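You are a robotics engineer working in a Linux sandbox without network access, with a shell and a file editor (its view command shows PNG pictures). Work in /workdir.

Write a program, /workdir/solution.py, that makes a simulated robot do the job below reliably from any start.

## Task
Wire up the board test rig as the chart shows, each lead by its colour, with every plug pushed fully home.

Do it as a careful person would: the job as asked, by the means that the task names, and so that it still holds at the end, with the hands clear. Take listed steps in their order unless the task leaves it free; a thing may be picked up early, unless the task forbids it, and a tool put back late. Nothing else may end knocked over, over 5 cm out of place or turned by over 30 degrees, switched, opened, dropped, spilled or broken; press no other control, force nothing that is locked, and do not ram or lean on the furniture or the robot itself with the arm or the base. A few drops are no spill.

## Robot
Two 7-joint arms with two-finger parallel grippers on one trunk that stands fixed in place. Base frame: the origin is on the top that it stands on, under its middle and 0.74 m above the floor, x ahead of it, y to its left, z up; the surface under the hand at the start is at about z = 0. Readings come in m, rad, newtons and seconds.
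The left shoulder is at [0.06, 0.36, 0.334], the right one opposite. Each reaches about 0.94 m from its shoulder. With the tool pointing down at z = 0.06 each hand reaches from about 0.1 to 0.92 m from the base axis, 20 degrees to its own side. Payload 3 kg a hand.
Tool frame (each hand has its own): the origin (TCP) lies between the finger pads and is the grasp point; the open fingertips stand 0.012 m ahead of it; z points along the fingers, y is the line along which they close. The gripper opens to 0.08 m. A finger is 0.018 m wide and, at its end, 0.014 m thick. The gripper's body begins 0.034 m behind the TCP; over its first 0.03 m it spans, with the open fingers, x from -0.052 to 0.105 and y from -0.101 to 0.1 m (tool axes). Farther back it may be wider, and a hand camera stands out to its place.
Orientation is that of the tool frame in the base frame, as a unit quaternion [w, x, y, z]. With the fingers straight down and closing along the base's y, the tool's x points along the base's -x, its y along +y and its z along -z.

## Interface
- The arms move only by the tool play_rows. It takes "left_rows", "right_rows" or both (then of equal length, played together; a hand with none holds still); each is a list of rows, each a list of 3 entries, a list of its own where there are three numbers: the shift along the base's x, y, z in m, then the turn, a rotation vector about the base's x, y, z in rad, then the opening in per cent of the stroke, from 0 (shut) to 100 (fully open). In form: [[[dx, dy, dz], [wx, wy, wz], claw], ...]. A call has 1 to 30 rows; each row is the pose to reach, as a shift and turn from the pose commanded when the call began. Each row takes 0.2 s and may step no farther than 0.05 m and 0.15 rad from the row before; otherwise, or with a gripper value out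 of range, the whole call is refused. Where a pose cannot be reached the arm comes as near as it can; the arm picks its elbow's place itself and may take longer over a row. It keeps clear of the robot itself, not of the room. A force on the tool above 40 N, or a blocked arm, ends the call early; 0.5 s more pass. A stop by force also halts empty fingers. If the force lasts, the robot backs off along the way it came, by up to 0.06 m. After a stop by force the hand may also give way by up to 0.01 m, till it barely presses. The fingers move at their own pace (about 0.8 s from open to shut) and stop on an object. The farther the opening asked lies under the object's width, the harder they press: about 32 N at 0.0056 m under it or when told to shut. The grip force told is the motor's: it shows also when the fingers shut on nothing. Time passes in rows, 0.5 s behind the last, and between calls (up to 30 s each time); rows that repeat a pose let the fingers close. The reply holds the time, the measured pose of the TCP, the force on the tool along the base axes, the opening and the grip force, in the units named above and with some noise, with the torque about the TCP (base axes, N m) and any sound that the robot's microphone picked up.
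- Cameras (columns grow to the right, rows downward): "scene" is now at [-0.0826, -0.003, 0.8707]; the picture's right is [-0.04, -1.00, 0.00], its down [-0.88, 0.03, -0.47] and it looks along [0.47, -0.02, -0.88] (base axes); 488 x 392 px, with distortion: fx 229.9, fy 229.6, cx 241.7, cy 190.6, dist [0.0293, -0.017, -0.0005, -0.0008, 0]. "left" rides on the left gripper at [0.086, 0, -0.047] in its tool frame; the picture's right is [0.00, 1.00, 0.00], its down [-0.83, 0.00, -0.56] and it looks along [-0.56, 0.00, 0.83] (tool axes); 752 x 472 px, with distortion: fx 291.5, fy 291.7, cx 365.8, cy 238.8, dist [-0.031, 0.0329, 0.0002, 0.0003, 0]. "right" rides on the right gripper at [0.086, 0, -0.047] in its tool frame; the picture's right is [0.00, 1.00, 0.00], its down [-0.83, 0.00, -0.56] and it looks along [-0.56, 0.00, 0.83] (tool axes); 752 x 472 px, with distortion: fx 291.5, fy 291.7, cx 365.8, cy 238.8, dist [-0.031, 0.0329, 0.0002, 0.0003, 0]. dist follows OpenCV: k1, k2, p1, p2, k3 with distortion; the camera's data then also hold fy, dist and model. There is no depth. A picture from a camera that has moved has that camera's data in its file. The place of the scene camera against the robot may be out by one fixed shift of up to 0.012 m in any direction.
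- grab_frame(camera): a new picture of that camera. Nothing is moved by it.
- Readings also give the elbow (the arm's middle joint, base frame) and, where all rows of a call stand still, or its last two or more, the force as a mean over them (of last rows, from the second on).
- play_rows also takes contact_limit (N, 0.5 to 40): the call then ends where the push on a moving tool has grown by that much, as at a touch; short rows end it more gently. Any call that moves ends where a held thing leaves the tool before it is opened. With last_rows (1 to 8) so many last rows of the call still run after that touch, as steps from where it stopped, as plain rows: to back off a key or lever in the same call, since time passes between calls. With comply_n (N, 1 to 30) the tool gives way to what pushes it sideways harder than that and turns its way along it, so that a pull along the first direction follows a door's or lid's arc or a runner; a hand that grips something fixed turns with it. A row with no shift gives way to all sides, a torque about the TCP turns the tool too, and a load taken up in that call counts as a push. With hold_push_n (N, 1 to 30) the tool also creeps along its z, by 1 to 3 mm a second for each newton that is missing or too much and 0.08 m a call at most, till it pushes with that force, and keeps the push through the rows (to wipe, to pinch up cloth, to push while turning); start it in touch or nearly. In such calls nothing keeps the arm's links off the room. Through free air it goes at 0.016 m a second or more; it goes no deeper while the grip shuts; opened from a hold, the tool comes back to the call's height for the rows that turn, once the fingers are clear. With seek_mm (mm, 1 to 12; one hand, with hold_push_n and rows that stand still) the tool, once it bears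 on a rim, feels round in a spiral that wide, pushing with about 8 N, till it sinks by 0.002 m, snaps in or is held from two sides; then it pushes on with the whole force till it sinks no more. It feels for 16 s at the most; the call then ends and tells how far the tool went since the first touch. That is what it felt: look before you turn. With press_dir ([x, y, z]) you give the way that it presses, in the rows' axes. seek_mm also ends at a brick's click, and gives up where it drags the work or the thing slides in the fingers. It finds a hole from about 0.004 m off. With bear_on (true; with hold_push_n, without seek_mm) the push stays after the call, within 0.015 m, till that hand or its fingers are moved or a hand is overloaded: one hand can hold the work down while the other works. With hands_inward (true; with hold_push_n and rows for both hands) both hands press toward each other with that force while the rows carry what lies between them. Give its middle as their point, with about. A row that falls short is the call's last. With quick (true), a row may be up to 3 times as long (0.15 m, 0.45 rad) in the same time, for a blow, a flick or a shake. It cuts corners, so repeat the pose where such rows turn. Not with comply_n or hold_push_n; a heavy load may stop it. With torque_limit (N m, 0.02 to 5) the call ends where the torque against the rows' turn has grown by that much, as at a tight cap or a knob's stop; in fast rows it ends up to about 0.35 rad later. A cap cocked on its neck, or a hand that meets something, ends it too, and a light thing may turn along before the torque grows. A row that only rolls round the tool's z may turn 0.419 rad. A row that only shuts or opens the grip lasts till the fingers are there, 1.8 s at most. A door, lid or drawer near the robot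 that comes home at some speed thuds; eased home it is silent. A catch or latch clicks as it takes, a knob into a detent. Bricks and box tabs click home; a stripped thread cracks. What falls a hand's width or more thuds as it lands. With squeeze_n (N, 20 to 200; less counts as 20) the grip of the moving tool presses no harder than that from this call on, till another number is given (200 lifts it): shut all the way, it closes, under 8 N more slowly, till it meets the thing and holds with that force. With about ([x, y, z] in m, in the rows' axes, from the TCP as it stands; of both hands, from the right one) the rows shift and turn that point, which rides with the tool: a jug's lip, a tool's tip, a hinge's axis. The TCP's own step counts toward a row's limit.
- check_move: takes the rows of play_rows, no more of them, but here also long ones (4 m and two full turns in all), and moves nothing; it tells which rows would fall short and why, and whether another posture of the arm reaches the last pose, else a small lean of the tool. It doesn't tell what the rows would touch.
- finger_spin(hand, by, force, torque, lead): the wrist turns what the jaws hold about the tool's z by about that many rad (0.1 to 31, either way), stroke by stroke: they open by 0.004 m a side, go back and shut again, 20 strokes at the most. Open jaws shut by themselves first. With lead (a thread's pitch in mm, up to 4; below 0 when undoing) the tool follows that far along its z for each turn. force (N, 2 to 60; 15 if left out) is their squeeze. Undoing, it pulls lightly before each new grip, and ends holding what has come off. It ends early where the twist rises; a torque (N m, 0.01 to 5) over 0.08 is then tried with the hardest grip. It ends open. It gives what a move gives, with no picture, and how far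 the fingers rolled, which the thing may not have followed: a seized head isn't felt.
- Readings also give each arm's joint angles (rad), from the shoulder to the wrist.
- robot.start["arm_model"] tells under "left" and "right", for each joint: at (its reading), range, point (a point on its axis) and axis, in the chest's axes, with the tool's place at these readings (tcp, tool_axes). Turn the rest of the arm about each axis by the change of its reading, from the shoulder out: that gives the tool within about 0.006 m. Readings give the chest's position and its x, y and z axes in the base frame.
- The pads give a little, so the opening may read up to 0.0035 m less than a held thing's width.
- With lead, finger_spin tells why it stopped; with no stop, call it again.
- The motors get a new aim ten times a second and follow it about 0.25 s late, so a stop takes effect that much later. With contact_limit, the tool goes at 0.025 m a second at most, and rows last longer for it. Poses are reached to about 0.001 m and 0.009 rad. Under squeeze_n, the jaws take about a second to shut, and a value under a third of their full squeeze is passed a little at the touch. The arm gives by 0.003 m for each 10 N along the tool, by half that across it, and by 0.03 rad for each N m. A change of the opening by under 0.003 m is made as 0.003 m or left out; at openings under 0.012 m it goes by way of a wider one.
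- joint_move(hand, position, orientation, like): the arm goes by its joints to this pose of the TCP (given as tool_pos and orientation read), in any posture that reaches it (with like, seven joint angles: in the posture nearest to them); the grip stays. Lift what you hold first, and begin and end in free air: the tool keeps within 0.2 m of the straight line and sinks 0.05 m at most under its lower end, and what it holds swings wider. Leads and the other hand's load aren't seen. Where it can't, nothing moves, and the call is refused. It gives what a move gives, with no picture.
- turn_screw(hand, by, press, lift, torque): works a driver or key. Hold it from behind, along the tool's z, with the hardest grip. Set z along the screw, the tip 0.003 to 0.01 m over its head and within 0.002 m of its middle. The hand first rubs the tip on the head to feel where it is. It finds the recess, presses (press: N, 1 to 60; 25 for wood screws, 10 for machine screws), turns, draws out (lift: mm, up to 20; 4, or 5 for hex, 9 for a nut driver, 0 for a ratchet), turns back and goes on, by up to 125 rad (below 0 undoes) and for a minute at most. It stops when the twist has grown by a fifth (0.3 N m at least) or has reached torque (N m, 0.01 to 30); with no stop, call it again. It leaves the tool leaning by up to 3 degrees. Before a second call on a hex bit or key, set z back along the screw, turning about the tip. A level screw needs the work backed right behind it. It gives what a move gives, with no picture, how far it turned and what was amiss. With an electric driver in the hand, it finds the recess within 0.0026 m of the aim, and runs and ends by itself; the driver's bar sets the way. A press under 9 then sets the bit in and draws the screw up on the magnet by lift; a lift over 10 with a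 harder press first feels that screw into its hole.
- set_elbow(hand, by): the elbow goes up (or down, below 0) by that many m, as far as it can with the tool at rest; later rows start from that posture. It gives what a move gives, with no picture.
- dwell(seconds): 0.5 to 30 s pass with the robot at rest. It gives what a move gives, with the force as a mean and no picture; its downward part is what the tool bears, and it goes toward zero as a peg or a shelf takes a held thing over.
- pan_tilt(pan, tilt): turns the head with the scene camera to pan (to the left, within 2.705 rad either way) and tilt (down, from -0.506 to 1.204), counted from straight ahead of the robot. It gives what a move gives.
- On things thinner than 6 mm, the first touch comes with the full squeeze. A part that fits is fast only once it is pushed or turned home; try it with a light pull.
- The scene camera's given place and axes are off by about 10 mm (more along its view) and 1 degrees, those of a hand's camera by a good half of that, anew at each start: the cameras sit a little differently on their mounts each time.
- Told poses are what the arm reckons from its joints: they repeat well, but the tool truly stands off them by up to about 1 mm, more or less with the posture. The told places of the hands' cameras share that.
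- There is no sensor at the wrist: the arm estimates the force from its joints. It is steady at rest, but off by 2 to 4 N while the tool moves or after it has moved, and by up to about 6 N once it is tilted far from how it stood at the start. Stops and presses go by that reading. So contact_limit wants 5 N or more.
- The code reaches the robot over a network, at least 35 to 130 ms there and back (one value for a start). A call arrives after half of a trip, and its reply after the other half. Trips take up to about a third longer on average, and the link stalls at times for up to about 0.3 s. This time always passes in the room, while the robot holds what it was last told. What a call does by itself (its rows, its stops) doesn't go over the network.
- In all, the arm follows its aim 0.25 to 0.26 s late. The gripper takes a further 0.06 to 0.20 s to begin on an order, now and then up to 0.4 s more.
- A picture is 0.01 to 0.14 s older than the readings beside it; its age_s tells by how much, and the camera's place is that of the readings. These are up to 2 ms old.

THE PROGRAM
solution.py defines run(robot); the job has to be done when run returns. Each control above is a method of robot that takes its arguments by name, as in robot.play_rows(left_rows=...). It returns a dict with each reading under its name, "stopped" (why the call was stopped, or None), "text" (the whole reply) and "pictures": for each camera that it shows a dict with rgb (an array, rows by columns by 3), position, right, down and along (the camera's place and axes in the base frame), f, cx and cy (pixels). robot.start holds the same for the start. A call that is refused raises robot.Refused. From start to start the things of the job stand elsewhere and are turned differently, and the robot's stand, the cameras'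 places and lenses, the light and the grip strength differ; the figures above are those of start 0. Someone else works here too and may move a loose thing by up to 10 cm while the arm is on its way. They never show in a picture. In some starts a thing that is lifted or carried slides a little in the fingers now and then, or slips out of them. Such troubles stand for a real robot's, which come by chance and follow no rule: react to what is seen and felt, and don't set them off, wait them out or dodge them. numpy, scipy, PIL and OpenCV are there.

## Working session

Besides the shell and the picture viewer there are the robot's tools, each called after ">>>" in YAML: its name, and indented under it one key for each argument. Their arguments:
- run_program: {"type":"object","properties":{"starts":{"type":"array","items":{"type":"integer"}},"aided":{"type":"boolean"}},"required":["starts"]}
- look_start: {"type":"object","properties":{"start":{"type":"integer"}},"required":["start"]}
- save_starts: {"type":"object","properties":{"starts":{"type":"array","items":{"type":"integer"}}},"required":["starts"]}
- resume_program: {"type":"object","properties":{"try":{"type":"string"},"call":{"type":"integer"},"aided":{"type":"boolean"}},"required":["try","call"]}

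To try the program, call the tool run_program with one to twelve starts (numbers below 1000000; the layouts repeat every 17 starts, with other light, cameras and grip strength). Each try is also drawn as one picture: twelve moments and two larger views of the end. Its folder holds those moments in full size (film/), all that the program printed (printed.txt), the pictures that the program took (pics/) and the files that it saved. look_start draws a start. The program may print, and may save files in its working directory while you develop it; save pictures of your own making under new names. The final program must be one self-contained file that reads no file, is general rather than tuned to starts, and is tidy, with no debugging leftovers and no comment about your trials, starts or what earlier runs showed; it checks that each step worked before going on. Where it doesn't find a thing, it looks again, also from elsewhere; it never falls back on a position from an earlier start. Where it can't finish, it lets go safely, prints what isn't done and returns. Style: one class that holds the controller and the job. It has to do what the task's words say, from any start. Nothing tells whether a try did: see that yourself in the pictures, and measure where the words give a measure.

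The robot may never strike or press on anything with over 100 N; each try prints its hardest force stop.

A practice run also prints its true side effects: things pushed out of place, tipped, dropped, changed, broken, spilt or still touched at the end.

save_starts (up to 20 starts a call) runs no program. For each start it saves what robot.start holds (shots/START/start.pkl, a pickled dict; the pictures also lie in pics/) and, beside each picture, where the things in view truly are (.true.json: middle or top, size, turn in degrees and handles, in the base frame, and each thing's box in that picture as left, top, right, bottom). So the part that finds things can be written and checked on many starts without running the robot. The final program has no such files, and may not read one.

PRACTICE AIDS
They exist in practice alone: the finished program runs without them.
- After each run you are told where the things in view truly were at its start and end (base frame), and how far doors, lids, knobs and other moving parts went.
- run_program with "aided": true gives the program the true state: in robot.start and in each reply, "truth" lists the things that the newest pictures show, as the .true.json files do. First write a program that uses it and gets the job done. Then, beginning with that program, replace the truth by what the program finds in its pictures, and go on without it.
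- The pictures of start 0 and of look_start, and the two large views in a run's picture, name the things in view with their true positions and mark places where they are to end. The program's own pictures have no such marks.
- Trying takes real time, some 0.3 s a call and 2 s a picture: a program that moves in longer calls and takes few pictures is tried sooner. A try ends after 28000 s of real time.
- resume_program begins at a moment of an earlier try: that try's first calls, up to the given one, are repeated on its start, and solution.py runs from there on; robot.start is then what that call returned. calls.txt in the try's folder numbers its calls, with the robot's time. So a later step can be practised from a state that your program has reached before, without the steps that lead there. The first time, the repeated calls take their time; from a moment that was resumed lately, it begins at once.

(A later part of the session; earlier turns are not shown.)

```bash
cd /workdir && cat solution.py | sed -n 1,520p
```

```text
"""Wires up the board test rig: each lead goes, by its colour, to the sockets that the chart shows.

Poses are (position, rotation matrix) pairs in the base frame. The rig's frame has its origin on
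the bench under the RAIL socket, x into the instruments and y to the left. A plug's frame has its
origin where the pin leaves the body, and x along the pin.
"""
import contextlib
import functools
import itertools
from types import SimpleNamespace

import cv2
import numpy as np
from scipy.optimize import least_squares, linear_sum_assignment
from scipy.spatial import cKDTree
from scipy.spatial.transform import Rotation

# The rig: the sockets' places along its front, and each instrument's span and height.
SOCKETS = {
    "supply +": 0.329, "supply EARTH": 0.293, "supply -": 0.257,
    "current meter A": 0.201, "current meter mA": 0.165, "current meter COM": 0.129,
    "jig BAT+": 0.072, "jig BAT-": 0.036, "jig RAIL": 0.0, "jig GND": -0.036, "jig USB": -0.072,
    "voltage meter V": -0.131, "voltage meter COM": -0.167, "flash unit USB": -0.239,
}
SOCKET_HEIGHT = 0.040
INSTRUMENTS = [(0.234, 0.348, 0.110), (0.105, 0.219, 0.100), (-0.094, 0.093, 0.075),
               (-0.190, -0.110, 0.100), (-0.272, -0.205, 0.075)]

# The chart behind the rig: about where its drawing of the instruments is, and how far it leans back.
CHART_MIDDLE, CHART_LEAN = np.array([0.195, 0.0, 0.35]), 0.26

# The plugs by the colour of the lead: their sizes, the widest gap of fingers that hold one fit for use,
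# and the depth at which its pin has surely entered a socket.
BODY_LENGTH, BOOT_LENGTH, EDGE_RADIUS = 0.028, 0.010, 0.0025
BANANA = SimpleNamespace(half_width=0.006, half_height=0.006, pin=0.014, widest=0.0139, entered=0.005)
USB = SimpleNamespace(half_width=0.008, half_height=0.005, pin=0.009, widest=0.0163, entered=0.0025)
PLUGS = {"black": BANANA, "red": BANANA, "green": BANANA, "yellow": BANANA, "white": USB, "blue": BANANA}

# The colour scores at which a pixel begins to have a lead's colour, and has it wholly.
COLOUR_SCALES = {"black": (0.4, 0.8), "red": (0.3, 0.9), "green": (0.12, 0.42), "yellow": (0.35, 0.95),
                 "white": (0.05, 0.35), "blue": (0.18, 0.56)}
SHADE_SCALES = {"black": (0.2, 1.2), "white": (-0.3, 0.4)}

# The robot: the mast of the head, the left hand's waiting place, the joint angles on an arm's first way there,
# a hand's corners, where the arms stand, and the point between the pads that a hand's camera faces (tool frame).
MAST = np.zeros(3), np.array([-0.2, 0.0, 0.62])
PARK = np.array([0.60, 0.33, 0.78])
UNFOLDING = np.array([[0.0, -0.08, 0.05, 1.0, 0.0, 1.9, 0.0], [2.1, 0.14, -2.2, 1.0, 0.2, 1.85, -0.1]])
HAND_CORNERS = np.array([[0.1, 0.0, -0.06], [0.0, 0.1, -0.06], [0.0, -0.1, -0.06]])
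BASES = np.array([[0.06, 0.36], [0.06, -0.36]])
PAD_FRONT = np.array([0.009, 0.0, 0.001])
HANDS = ("left", "right")
STROKE = 0.08
FINGER_THICKNESS = 0.014
EMPTY_GAP, THICKEST_CABLE = 0.0005, 0.008
GIVE = 0.0003  # how far an arm yields to a force, in m for each N
LIGHT_GRIP, FULL_GRIP = 20, 200

# The job: how far behind its front a plug is held, and the fingers' heights over the bench when
# they carry a plug, pass over the rig, are clear of all leads, draw a plugged lead taut and have a
# whole lead hanging from them.
GRIP_BACK = 0.021
CARRY_HEIGHT = 0.095
CLEAR_HEIGHT = 0.135
FREE_HEIGHT = 0.25
TAUT_HEIGHT = 0.42
HANG_HEIGHT = 0.505
OUT_LIMIT = 0.0035  # a plug that seems to stand farther out of its socket is not home

# Loose leads: the places along the rig where one may be laid, the distance between its plugs there, and
# the hand's way to land it (back from and aside of the far plug's spot, down, turned and leaning).
SLOTS = np.arange(-0.36, 0.431, 0.01)
LEAD_WIDTH = 0.05
LANDING = ((0.02, 0.02, 0.0, 2.7, 0.1), (0.02, 0.02, 0.06, 2.7, 0.2), (0.07, 0.025, 0.15, 2.7, 0.35),
           (0.11, 0.035, 0.25, 2.5, 0.4), (0.09, 0.07, 0.32, 1.3, 0.35))

# ---------------------------------------------------------------- geometry

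def turn(vector):
    return Rotation.from_rotvec(vector).as_matrix()


def turn_between(start, end):
    return Rotation.from_matrix(end @ start.T).as_rotvec()


def heading(yaw, pitch=0.0):
    """A frame whose x axis points along yaw and rises by pitch."""
    return turn([0, 0, yaw]) @ turn([0, -pitch, 0])


def yaw_of(rotation):
    return np.arctan2(rotation[1, 0], rotation[0, 0])


def fingers_down(yaw=0.0, tilt=0.0):
    """The tool's rotation with the camera behind the fingers, which lean forward by tilt."""
    return heading(yaw, tilt) @ np.diag([-1.0, 1.0, -1.0])


def place(pose, points):
    return pose[0] + np.asarray(points, float) @ pose[1].T


def within(pose, points):
    return (np.asarray(points, float) - pose[0]) @ pose[1]


def compose(outer, inner):
    return place(outer, inner[0]), outer[1] @ inner[1]


def invert(pose):
    return -pose[0] @ pose[1], pose[1].T


def shifted(pose, shift):
    return pose[0] + shift, pose[1]


def segment_distance(points, start, end):
    line = end - start
    share = np.clip((points - start) @ line / (line @ line + 1e-12), 0, 1)
    return np.linalg.norm(points - start - share[..., None] * line, axis=-1)


def box_points(xs, ys, zs, step):
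    axes = [np.linspace(low, high, int((high - low) / step) + 2) for low, high in (xs, ys, zs)]
    return np.array(list(itertools.product(*axes)))


def socket_point(rig, name):
    return place(rig, [0, SOCKETS[name], SOCKET_HEIGHT])


# ---------------------------------------------------------------- the arms

def arm_model(told, chest):
    """An arm's joints; the last one's range is cut short, so that each turn of the hand is reached one way only."""
    axes, ranges = np.array(told["axis"]), np.array(told["range"])
    ranges[6] = np.clip(ranges[6], -3.0, 3.0)
    return SimpleNamespace(
        at=np.array(told["at"]), range=ranges, point=np.array(told["point"]) + chest,
        axis=axes / np.linalg.norm(axes, axis=1, keepdims=True),
        tool=(np.array(told["tcp"]) + chest, np.array(told["tool_axes"]).T))


def turns(axis, angles):
    return turn(np.outer(angles, axis))


def forward(arm, angles):
    """For each row of joint angles: the tool's position and rotation, and the joints' points and axes."""
    rotation, shift = np.tile(np.eye(3), (len(angles), 1, 1)), np.zeros((len(angles), 3))
    points, axes = [], []
    for point, axis, angle in zip(arm.point, arm.axis, (angles - arm.at).T):
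        points.append(rotation @ point + shift)
        axes.append(rotation @ axis)
        rotation = rotation @ turns(axis, angle)
        shift = points[-1] - rotation @ point
    return rotation @ arm.tool[0] + shift, rotation @ arm.tool[1], np.stack(points, 1), np.stack(axes, 1)


def angle_about(axis, start, end):
    start, end = (v - np.outer(v @ axis, axis) for v in (np.atleast_2d(start), np.atleast_2d(end)))
    return np.arctan2(np.cross(start, end) @ axis, np.sum(start * end, 1))


def two_turns(a, b, start, end, branch):
    """The angles about a and about b that carry start to end, b turning first; NaN where there are none."""
    cosine, normal = a @ b, np.cross(a, b)
    along_a = (cosine * (start @ b) - end @ a) / (cosine ** 2 - 1)
    along_b = (cosine * (end @ a) - start @ b) / (cosine ** 2 - 1)
    rest = np.sum(start * start, -1) - along_a ** 2 - along_b ** 2 - 2 * along_a * along_b * cosine
    rest = branch * np.sqrt(np.where(rest >= 0, rest, np.nan) / (normal @ normal))
    between = np.outer(along_a, a) + np.outer(along_b, b) + np.outer(rest, normal)
    return angle_about(a, between, end), angle_about(b, start, between)


def postures(arm, pose, count):
    """Joint angles that reach a pose: every solution for count settings of the last joint."""
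    axis, point = arm.axis, arm.point
    whole = compose(pose, invert(arm.tool))
    last = np.linspace(*arm.range[6], count) - arm.at[6]
    wrist_turn = whole[1] @ turns(axis[6], -last)
    shoulder = np.einsum("nji,j->ni", wrist_turn, point[0] - place(whole, point[6])) + point[6] - point[4]
    forearm, upper_arm = point[4] - point[3], point[0] - point[3]
    cosine = ((forearm @ forearm + upper_arm @ upper_arm - np.sum(shoulder ** 2, 1))
              / (2 * np.linalg.norm(forearm) * np.linalg.norm(upper_arm)))
    straight = angle_about(axis[3], forearm, upper_arm)[0]
    elbow = straight - np.arccos(np.clip(cosine, -1, 1)) * np.sign(straight)
    elbow_turn = turns(axis[3], elbow)
    bent = np.einsum("nji,j->ni", elbow_turn, upper_arm) - forearm
    solutions = []
    for wrist_branch, shoulder_branch in itertools.product((1, -1), repeat=2):
        fifth, sixth = two_turns(axis[4], axis[5], shoulder, bent, wrist_branch)
        real = np.isfinite(fifth) & (np.abs(cosine) < 1)
        fifth, sixth = np.nan_to_num([fifth, sixth])
        upper = wrist_turn @ (elbow_turn @ turns(axis[4], fifth) @ turns(axis[5], sixth)).swapaxes(1, 2)
        first, second = np.nan_to_num(two_turns(axis[0], axis[1], axis[2], upper @ axis[2], shoulder_branch))
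        roll = (turns(axis[0], first) @ turns(axis[1], second)).swapaxes(1, 2) @ upper
        third = angle_about(axis[2], axis[3], roll @ axis[3])
        solutions.append(np.c_[first, second, third, elbow, fifth, sixth, last][real] + arm.at)
    middle = arm.range.mean(1)
    angles = (np.vstack(solutions) - middle + np.pi) % (2 * np.pi) - np.pi + middle
    return angles[(margins(arm, angles) > 0).all(1)]


def margins(arm, angles):
    """How far the joints are from their limits. A forearm that is turned over meets the upper arm sooner."""
    room = np.minimum(angles - arm.range[:, 0], arm.range[:, 1] - angles)
    room[:, 3] -= np.interp(np.abs(angles[:, 4]), (2.1, 2.4, 2.65), (0.0, 0.135, 0.19))
    return room


def inward(arm):
    """1 or -1: the direction along y in which the other arm stands."""
    return -np.sign(arm.point[0, 1])


def strain(arm, angles):
    """How awkward postures are: near joint limits, a singularity, the mast or the other arm, or elbow out or low."""
    def over(amount):
        return np.maximum(amount, 0) ** 2

    tool, rotation, points, axes = forward(arm, angles)
    corners = tool[:, None] + HAND_CORNERS @ rotation.swapaxes(1, 2)
    margin = margins(arm, angles)
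    jacobian = np.concatenate([np.cross(axes, tool[:, None] - points), 0.3 * axes], 2)
    shoulder, elbow, wrist = arm.point[0], points[:, 3], points[:, 5]
    outward = -inward(arm) * elbow[:, 1]
    other = np.array([shoulder, shoulder + [0.03, 0, 0.33], PARK * [1, -inward(arm), 1] + [-0.15, 0, 0.1]]) * [1, -1, 1]
    return ((20 * over(0.4 - margin) + 200 * over(0.15 - margin) + 2000 * over(0.05 - margin)).sum(1)
            + 300 * over(0.1 - np.linalg.svd(jacobian, compute_uv=False)[:, -1])
            + 3000 * over(outward - 0.35) + 100 * over(0.45 - elbow[:, 2]) + 2000 * over(0.03 - outward)
            + 3000 * over(0.19 - segment_distance(elbow, *MAST))
            + sum(1500 * over(0.3 - segment_distance(wrist, *link)) for link in zip(other, other[1:]))
            + sum(5000 * over(0.18 - segment_distance(corners, base * [1, 1, 0], base)).sum(1)
                  for base in (shoulder, other[0]))
            + 5000 * over(0.11 - segment_distance(corners, *MAST)).sum(1)
            + 600 * over(inward(arm) * tool[:, 1] - 0.17)
            + 1000 * over(0.3 - outward) * (tool[:, 2] > PARK[2] - 0.01)
            + 3 * over(np.abs(angles[:, 0] - 1.6) - 0.4) + 100 * over(-angles[:, 1])
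            + 0.5 * np.maximum(-angles[:, 4], 0) + 30 * over(-1.3 - angles[:, 4]))


def least_strain(arm, pose):
    angles = postures(arm, pose, 60)
    return strain(arm, angles).min() if len(angles) else np.inf


def easier_posture(arm, pose, angles):
    """The easiest posture that the arm can take from its present one without the tool straying from its pose."""
    options = np.vstack([postures(arm, pose, 240), angles])
    astray = np.max([np.linalg.norm(forward(arm, angles + share * (options - angles))[0] - pose[0], axis=1)
                     for share in (0.3, 0.6)], axis=0)
    return options[np.argmin(strain(arm, options) + np.sum((options - angles) ** 2, 1) + 1000 * (astray > 0.025))]


def poses_between(start, goal):
    shift, swing = goal[0] - start[0], turn_between(start[1], goal[1])
    count = int(max(2, np.linalg.norm(shift) / 0.04, np.linalg.norm(swing) / 0.15)) + 1
    return [(start[0] + shift * k / count, turn(swing * k / count) @ start[1]) for k in range(count + 1)]


def ways_out(arm, angles, position, tilts):
    """Easy poses in the open with their joint angles, first those that a cramped arm reaches best.

    On its way there, the hand should neither sink nor swing out toward the chart.
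    """
    options = []
    for x, z, tilt in itertools.product((0.42, 0.47), (0.25, 0.33, 0.4), tilts):
        pose = np.array([x, 0.8 * position[1], z]), fingers_down(0, tilt)
        for like in postures(arm, pose, 20):
            way = angles + np.linspace(0.1, 1, 10)[:, None] * (like - angles)
            costs, (xs, _, zs) = strain(arm, way), forward(arm, way)[0].T
            astray = max(min(position[2], z) - 0.04 - zs.min(), xs.max() - max(position[0], 0.5), 0)
            options.append((costs.mean() + costs[-1] + 1000 * astray, pose, like))
    return [option[1:] for option in sorted(options, key=lambda option: option[0])]


def plan_path(arm, angles, corners, onward, tolerance, gentle):
    """Poses with joint angles that lead along straight lines through corners in easy postures, or None.

    The last posture is one from which the arm can go on smoothly through the poses onward.
    On a gentle path the poses are close together and the posture changes little.
    """
    poses, ends = corners[:1], []
    for start, goal in itertools.pairwise([*corners, *onward]):
        poses += poses_between(start, goal)[1:]
        ends.append(len(poses) - 1)
    last = ends[len(corners) - 2]
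    choices, links, totals = [angles[None]], [], np.zeros(1)
    for k in range(1, len(poses)):
        options = postures(arm, poses[k], 240)
        if len(options):
            change = np.sum((options[:, None] - choices[-1]) ** 2, 2)
            sums = totals + (0.5 * change + 0.3 * change ** 2) * (20 if gentle or k > last else 1)
            totals = sums.min(1) + strain(arm, options) * (2 if k >= last and k in ends else 0.3)
            choices.append(options)
            links.append(sums.argmin(1))
        elif k <= last:
            return None
    index, path = totals.argmin(), [angles] * len(choices)
    for k in range(len(choices) - 1, 0, -1):
        path[k], index = choices[k][index], links[k - 1][index]

    def keeps_to_line(i, j):
        shares = np.linspace(0, 1, 9)[:, None]
        positions, rotations, _, _ = forward(arm, path[i] + shares * (path[j] - path[i]))
        wanted = turn(shares * turn_between(poses[i][1], poses[j][1])) @ poses[i][1]
        astray = Rotation.from_matrix(rotations @ wanted.swapaxes(1, 2)).magnitude().max()
        return max(segment_distance(positions, poses[i][0], poses[j][0]).max(), astray / 10) < tolerance

    stops = [0]
    for end in ends[:len(corners) - 1]:
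        while stops[-1] < end:
            i = stops[-1]
            farthest = min(end, i + 2) if gentle else end
            stops.append(next((j for j in range(farthest, i + 1, -1) if keeps_to_line(i, j)), i + 1))
    return [(poses[k], path[k]) for k in stops[1:]]

# ---------------------------------------------------------------- cameras

def told_pose(picture):
    axes = np.array([picture["right"], picture["down"], picture["along"]], float).T
    return np.array(picture["position"], float), Rotation.from_matrix(axes).as_matrix()


def make_view(picture, nominal=(np.zeros(3), np.eye(3)), error=np.zeros(6)):
    """A picture with the poses of its camera and of the tool that carries it at nominal, off by error."""
    told = told_pose(picture)
    lens = np.array([[picture["f"], 0, picture["cx"]], [0, picture["fy"], picture["cy"]], [0, 0, 1]])
    return SimpleNamespace(rgb=picture["rgb"], lens=lens, dist=np.array(picture["dist"], float),
                           pose=compose(told, (error[:3], turn(error[3:]))), tool=compose(told, invert(nominal)))


def project(view, points):
    local = within(view.pose, points)
    x, y = np.moveaxis(np.clip(local[..., :2] / np.maximum(local[..., 2:], 1e-4), -3, 3), -1, 0)
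    k1, k2, p1, p2, k3 = view.dist
    r2 = np.minimum(x * x + y * y, 3.0)
    gain = 1 + r2 * (k1 + r2 * (k2 + r2 * k3))
    u = x * gain + 2 * p1 * x * y + p2 * (r2 + 2 * x * x)
    v = y * gain + 2 * p2 * x * y + p1 * (r2 + 2 * y * y)
    return np.stack([u, v], -1) * np.diag(view.lens)[:2] + view.lens[:2, 2]


def in_picture(view, pixels, margin=2):
    return ((pixels > margin) & (pixels < np.array(view.rgb.shape[1::-1]) - 1 - margin)).all(-1)


def sample(image, pixels, how=cv2.INTER_LINEAR):
    return cv2.remap(image, pixels.astype(np.float32), None, how, borderMode=cv2.BORDER_REPLICATE)


def plane_grid(corner, across, down, width, height):
    return corner + np.arange(width)[None, :, None] * across + np.arange(height)[:, None, None] * down


def colour_score(rgb, grey, colour):
    """How far each pixel differs toward a lead's colour from grey, the bench's colour in that light."""
    r, g, b = np.moveaxis(np.log((rgb + 4.0) / (grey + 4.0)), -1, 0)
    if colour == "black":
        return -np.maximum(np.maximum(r, g), b)
    if colour == "white":
        return np.minimum(np.minimum(r, g), b)
    if colour == "yellow":
        return np.minimum(r, g) - b
    own, first, second = {"red": (r, g, b), "green": (g, r, b), "blue": (b, r, g)}[colour]
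    return own - np.maximum(first, second)


def colour_share(rgb, grey, colour, shades=False):
    """From 0 to 1, how much each pixel has a lead's colour.

    With shades, black and white get a longer scale, on which a plug's edge shows against its shadow.
    """
    scale = SHADE_SCALES[colour] if shades and colour in SHADE_SCALES else COLOUR_SCALES[colour]
    return np.interp(colour_score(rgb, grey, colour), scale, (0, 1)).astype(np.float32)

# ---------------------------------------------------------------- seeing the rig

def spot_meters(view, grid, yellow, blue):
    """The middles of the largest patches on a grid that are at least so yellow and so blue, or None."""
    rgb = sample(view.rgb, project(view, grid)) + 4.0
    rgb /= np.median(rgb.reshape(-1, 3), axis=0)
    r, g, b = np.moveaxis(rgb / rgb.sum(2, keepdims=True), -1, 0)
    middles = []
    for mask in (np.minimum(r, g) - b > yellow, b - r > blue):
        mask = cv2.morphologyEx(mask.astype(np.uint8), cv2.MORPH_CLOSE, np.ones((5, 5), np.uint8))
        mask = cv2.morphologyEx(mask, cv2.MORPH_OPEN, np.ones((7, 7), np.uint8))
        count, labels, stats, _ = cv2.connectedComponentsWithStats(mask)
        if count < 2:
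            return None
        middles.append(grid[labels == 1 + stats[1:, cv2.CC_STAT_AREA].argmax()].mean(0))
    return middles if 0.22 < middles[0][1] - middles[1][1] < 0.40 else None


def spot_rig(view):
    """The rig's rough pose from the tops of the yellow and the blue meter in a view from above, or None."""
    grid = plane_grid(np.array([0.72, 0.6, 0.1]), np.array([0, -0.004, 0]), np.array([-0.004, 0, 0]), 300, 95)
    middles = spot_meters(view, grid, 0.18, 0.2)
    return middles and (np.mean(middles, 0) - [0.058, 0.02, 0.1], np.eye(3))


def read_chart(view, rig):
    """Each lead's two sockets, by the colours of the lines that leave the sockets on the chart, or None.

    The chart draws the rig's front to scale, and the USB lead fits only the two USB sockets.
    """
    chart = compose(rig, (CHART_MIDDLE, heading(0, -CHART_LEAN)))
    grid = plane_grid(np.array([0, 0.36, 0.12]), np.array([0, -0.003, 0]), np.array([0, 0, -0.003]), 240, 80)
    middles = spot_meters(view, place(chart, grid), 0.12, 0.12)
    if middles is None:
        return None
    yellow_y, blue_y = (np.mean(INSTRUMENTS[k][:2]) for k in (1, 3))
    left = (middles[0] - middles[1]) / (yellow_y - blue_y)
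    down = np.cross(left, chart[1][:, 0])
    names = [name for name in SOCKETS if "USB" not in name]
    ends, scores = [colour for colour in PLUGS if PLUGS[colour] is BANANA] * 2, []
    for name in names:
        grid = plane_grid(middles[0] + (SOCKETS[name] - yellow_y - 0.02) * left + 0.049 * down, 0.001 * left,
                          0.001 * down, 35, 10)
        shades = np.array(sorted(sample(view.rgb, project(view, grid)).mean(0), key=sum))
        scores.append([colour_score(shades[:12].mean(0), shades[-12:].mean(0), colour) for colour in ends])
    sockets, picks = linear_sum_assignment(scores, maximize=True)
    if np.array(scores)[sockets, picks].min() < 0.04:
        return None
    colours = {names[socket]: ends[pick] for socket, pick in zip(sockets, picks)}
    colours.update({name: "white" for name in SOCKETS if name not in names})
    return {colour: [name for name in SOCKETS if colours.get(name) == colour] for colour in PLUGS}


def socket_likeness(image, pixel_size, blur, usb=False):
    """For each place in a square-on image, the share of its contrast that a socket's ring and hole explain."""
    size = 2 * round(0.0115 / pixel_size) + 1
    x, y = np.meshgrid(*[(np.arange(4 * size) - (4 * size - 1) / 2) * pixel_size / 4] * 2)
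    radius = np.hypot(x, y)
    hole = np.maximum(np.abs(x) - 0.0073, np.abs(y) - 0.0036) if usb else radius - 0.003

    def shrunk(layer):
        layer = cv2.GaussianBlur(layer.astype(np.float32), (0, 0), 4 * blur / pixel_size,
                                 borderType=cv2.BORDER_REPLICATE)
        return cv2.resize(layer, (size, size), interpolation=cv2.INTER_AREA)

    window = (shrunk(radius) < 0.0115).astype(np.float32)
    layers = (np.ones_like(x), x, y, radius < 0.009, np.abs(hole) < 0.0003, hole < 0)
    basis = np.linalg.qr(np.stack([(shrunk(layer) * window).ravel() for layer in layers], 1))[0]
    basis = np.ascontiguousarray(basis.T.reshape(-1, size, size), np.float32)
    explained, contrast = 0, 6 * window.sum()
    for channel in cv2.split(image.astype(np.float32) - 80):
        parts = [cv2.matchTemplate(channel, pattern, cv2.TM_CCORR) ** 2 for pattern in basis]
        contrast = contrast + cv2.matchTemplate(channel ** 2, window, cv2.TM_CCORR) - sum(parts[:3])
        explained = explained + sum(parts[3:])
    return explained / contrast


def find_socket(view, rig, name, reach):
    """Where a free socket shows on the rig's front, within reach of where it should be, or None."""
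    point, pixel_size = socket_point(rig, name), 0.0004
    if not in_picture(view, project(view, point), 25):
        return None
    steps = int(reach / pixel_size)
    half = steps + round(0.0115 / pixel_size)
    across, down = -pixel_size * rig[1][:, 1], -pixel_size * rig[1][:, 2]
    grid = plane_grid(point - half * (across + down), across, down, 2 * half + 1, 2 * half + 1)
    blur = 0.75 * np.linalg.norm(point - view.pose[0]) / view.lens[0, 0]
    likeness = socket_likeness(sample(view.rgb, project(view, grid), cv2.INTER_CUBIC), pixel_size, blur, "USB" in name)
    row, column = np.unravel_index(likeness.argmax(), likeness.shape)
    if likeness[row, column] < (0.55 if "USB" in name else 0.8) or max(abs(row - steps), abs(column - steps)) == steps:
        return None

    def peak(before, at, after):
        return 0.5 * (before - after) / (before - 2 * at + after - 1e-12)

    return (point + (column - steps + peak(*likeness[row, column - 1:column + 2])) * across
            + (row - steps + peak(*likeness[row - 1:row + 2, column])) * down)


def socket_rays(view, origin):
    """The directions from the camera to all that looks like a socket on a rig's front at about this origin."""
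    grid = plane_grid(origin + [0, 0.44, 0.088], np.array([0, -0.001, 0]), np.array([0, 0, -0.001]), 800, 96)
    likeness = socket_likeness(sample(view.rgb, project(view, grid), cv2.INTER_CUBIC), 0.001, 0.001)
    rows, columns = np.nonzero((likeness == cv2.dilate(likeness, np.ones((15, 15)))) & (likeness > 0.6))
    border = (len(grid) - len(likeness)) // 2
    return grid[rows + border, columns + border] - view.pose[0]


def match_sockets(view, guess):
    """The rig's pose near a guess, from the row of sockets in one picture, or None."""
    slides = np.arange(-0.09, 0.09, 0.001)
    places = slides[:, None, None] + np.array(list(SOCKETS.values()))
    most, best = 4.5, None
    for plane in np.arange(-0.08, 0.081, 0.016):
        rays = socket_rays(view, guess[0] + [plane, 0, 0])
        for yaw, depth in itertools.product(np.arange(-0.12, 0.121, 0.01), np.arange(-0.008, 0.009, 0.002)):
            rig = guess[0] + [plane + depth, 0, 0], heading(yaw)
            camera, local = within(rig, view.pose[0]), rays @ rig[1]
            hits = camera - local * camera[0] / local[:, :1]
            misses = np.abs(hits[:, 1, None] - places).min(2)
            counts = np.exp(-(misses / 0.003) ** 2) @ (np.abs(hits[:, 2] - SOCKET_HEIGHT) < 0.02)
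            if counts.max() > most:
                most, best = counts.max(), (place(rig, [0, slides[counts.argmax()], 0]), rig[1])
    return best


def between_fingers(view):
    """The pixel midway between the shut fingers, from the edges between their dark pads and the metal."""
    grid = plane_grid(PAD_FRONT - [0, 0.02, 0.004], np.array([0, 1e-4, 0]), np.array([0, 0, 5e-4]), 401, 17)
    shades = sample(view.rgb, project(view, place(view.tool, grid)), cv2.INTER_CUBIC).mean((0, 2))
    slope = cv2.GaussianBlur(np.gradient(np.log(shades + 4))[None], (0, 0), 2)[0]
    middles, halves = np.meshgrid(np.arange(150, 251), np.arange(68, 100))
    best = (np.maximum(slope[middles + halves], 0) * np.maximum(-slope[middles - halves], 0)).argmax()
    return project(view, place(view.tool, grid[8, middles.flat[best]]))


def adjust(pictures, nominal, rig):
    """The rig's pose and the camera's error on its mount, from several pictures of the sockets, or None."""
    def unpack(values):
```

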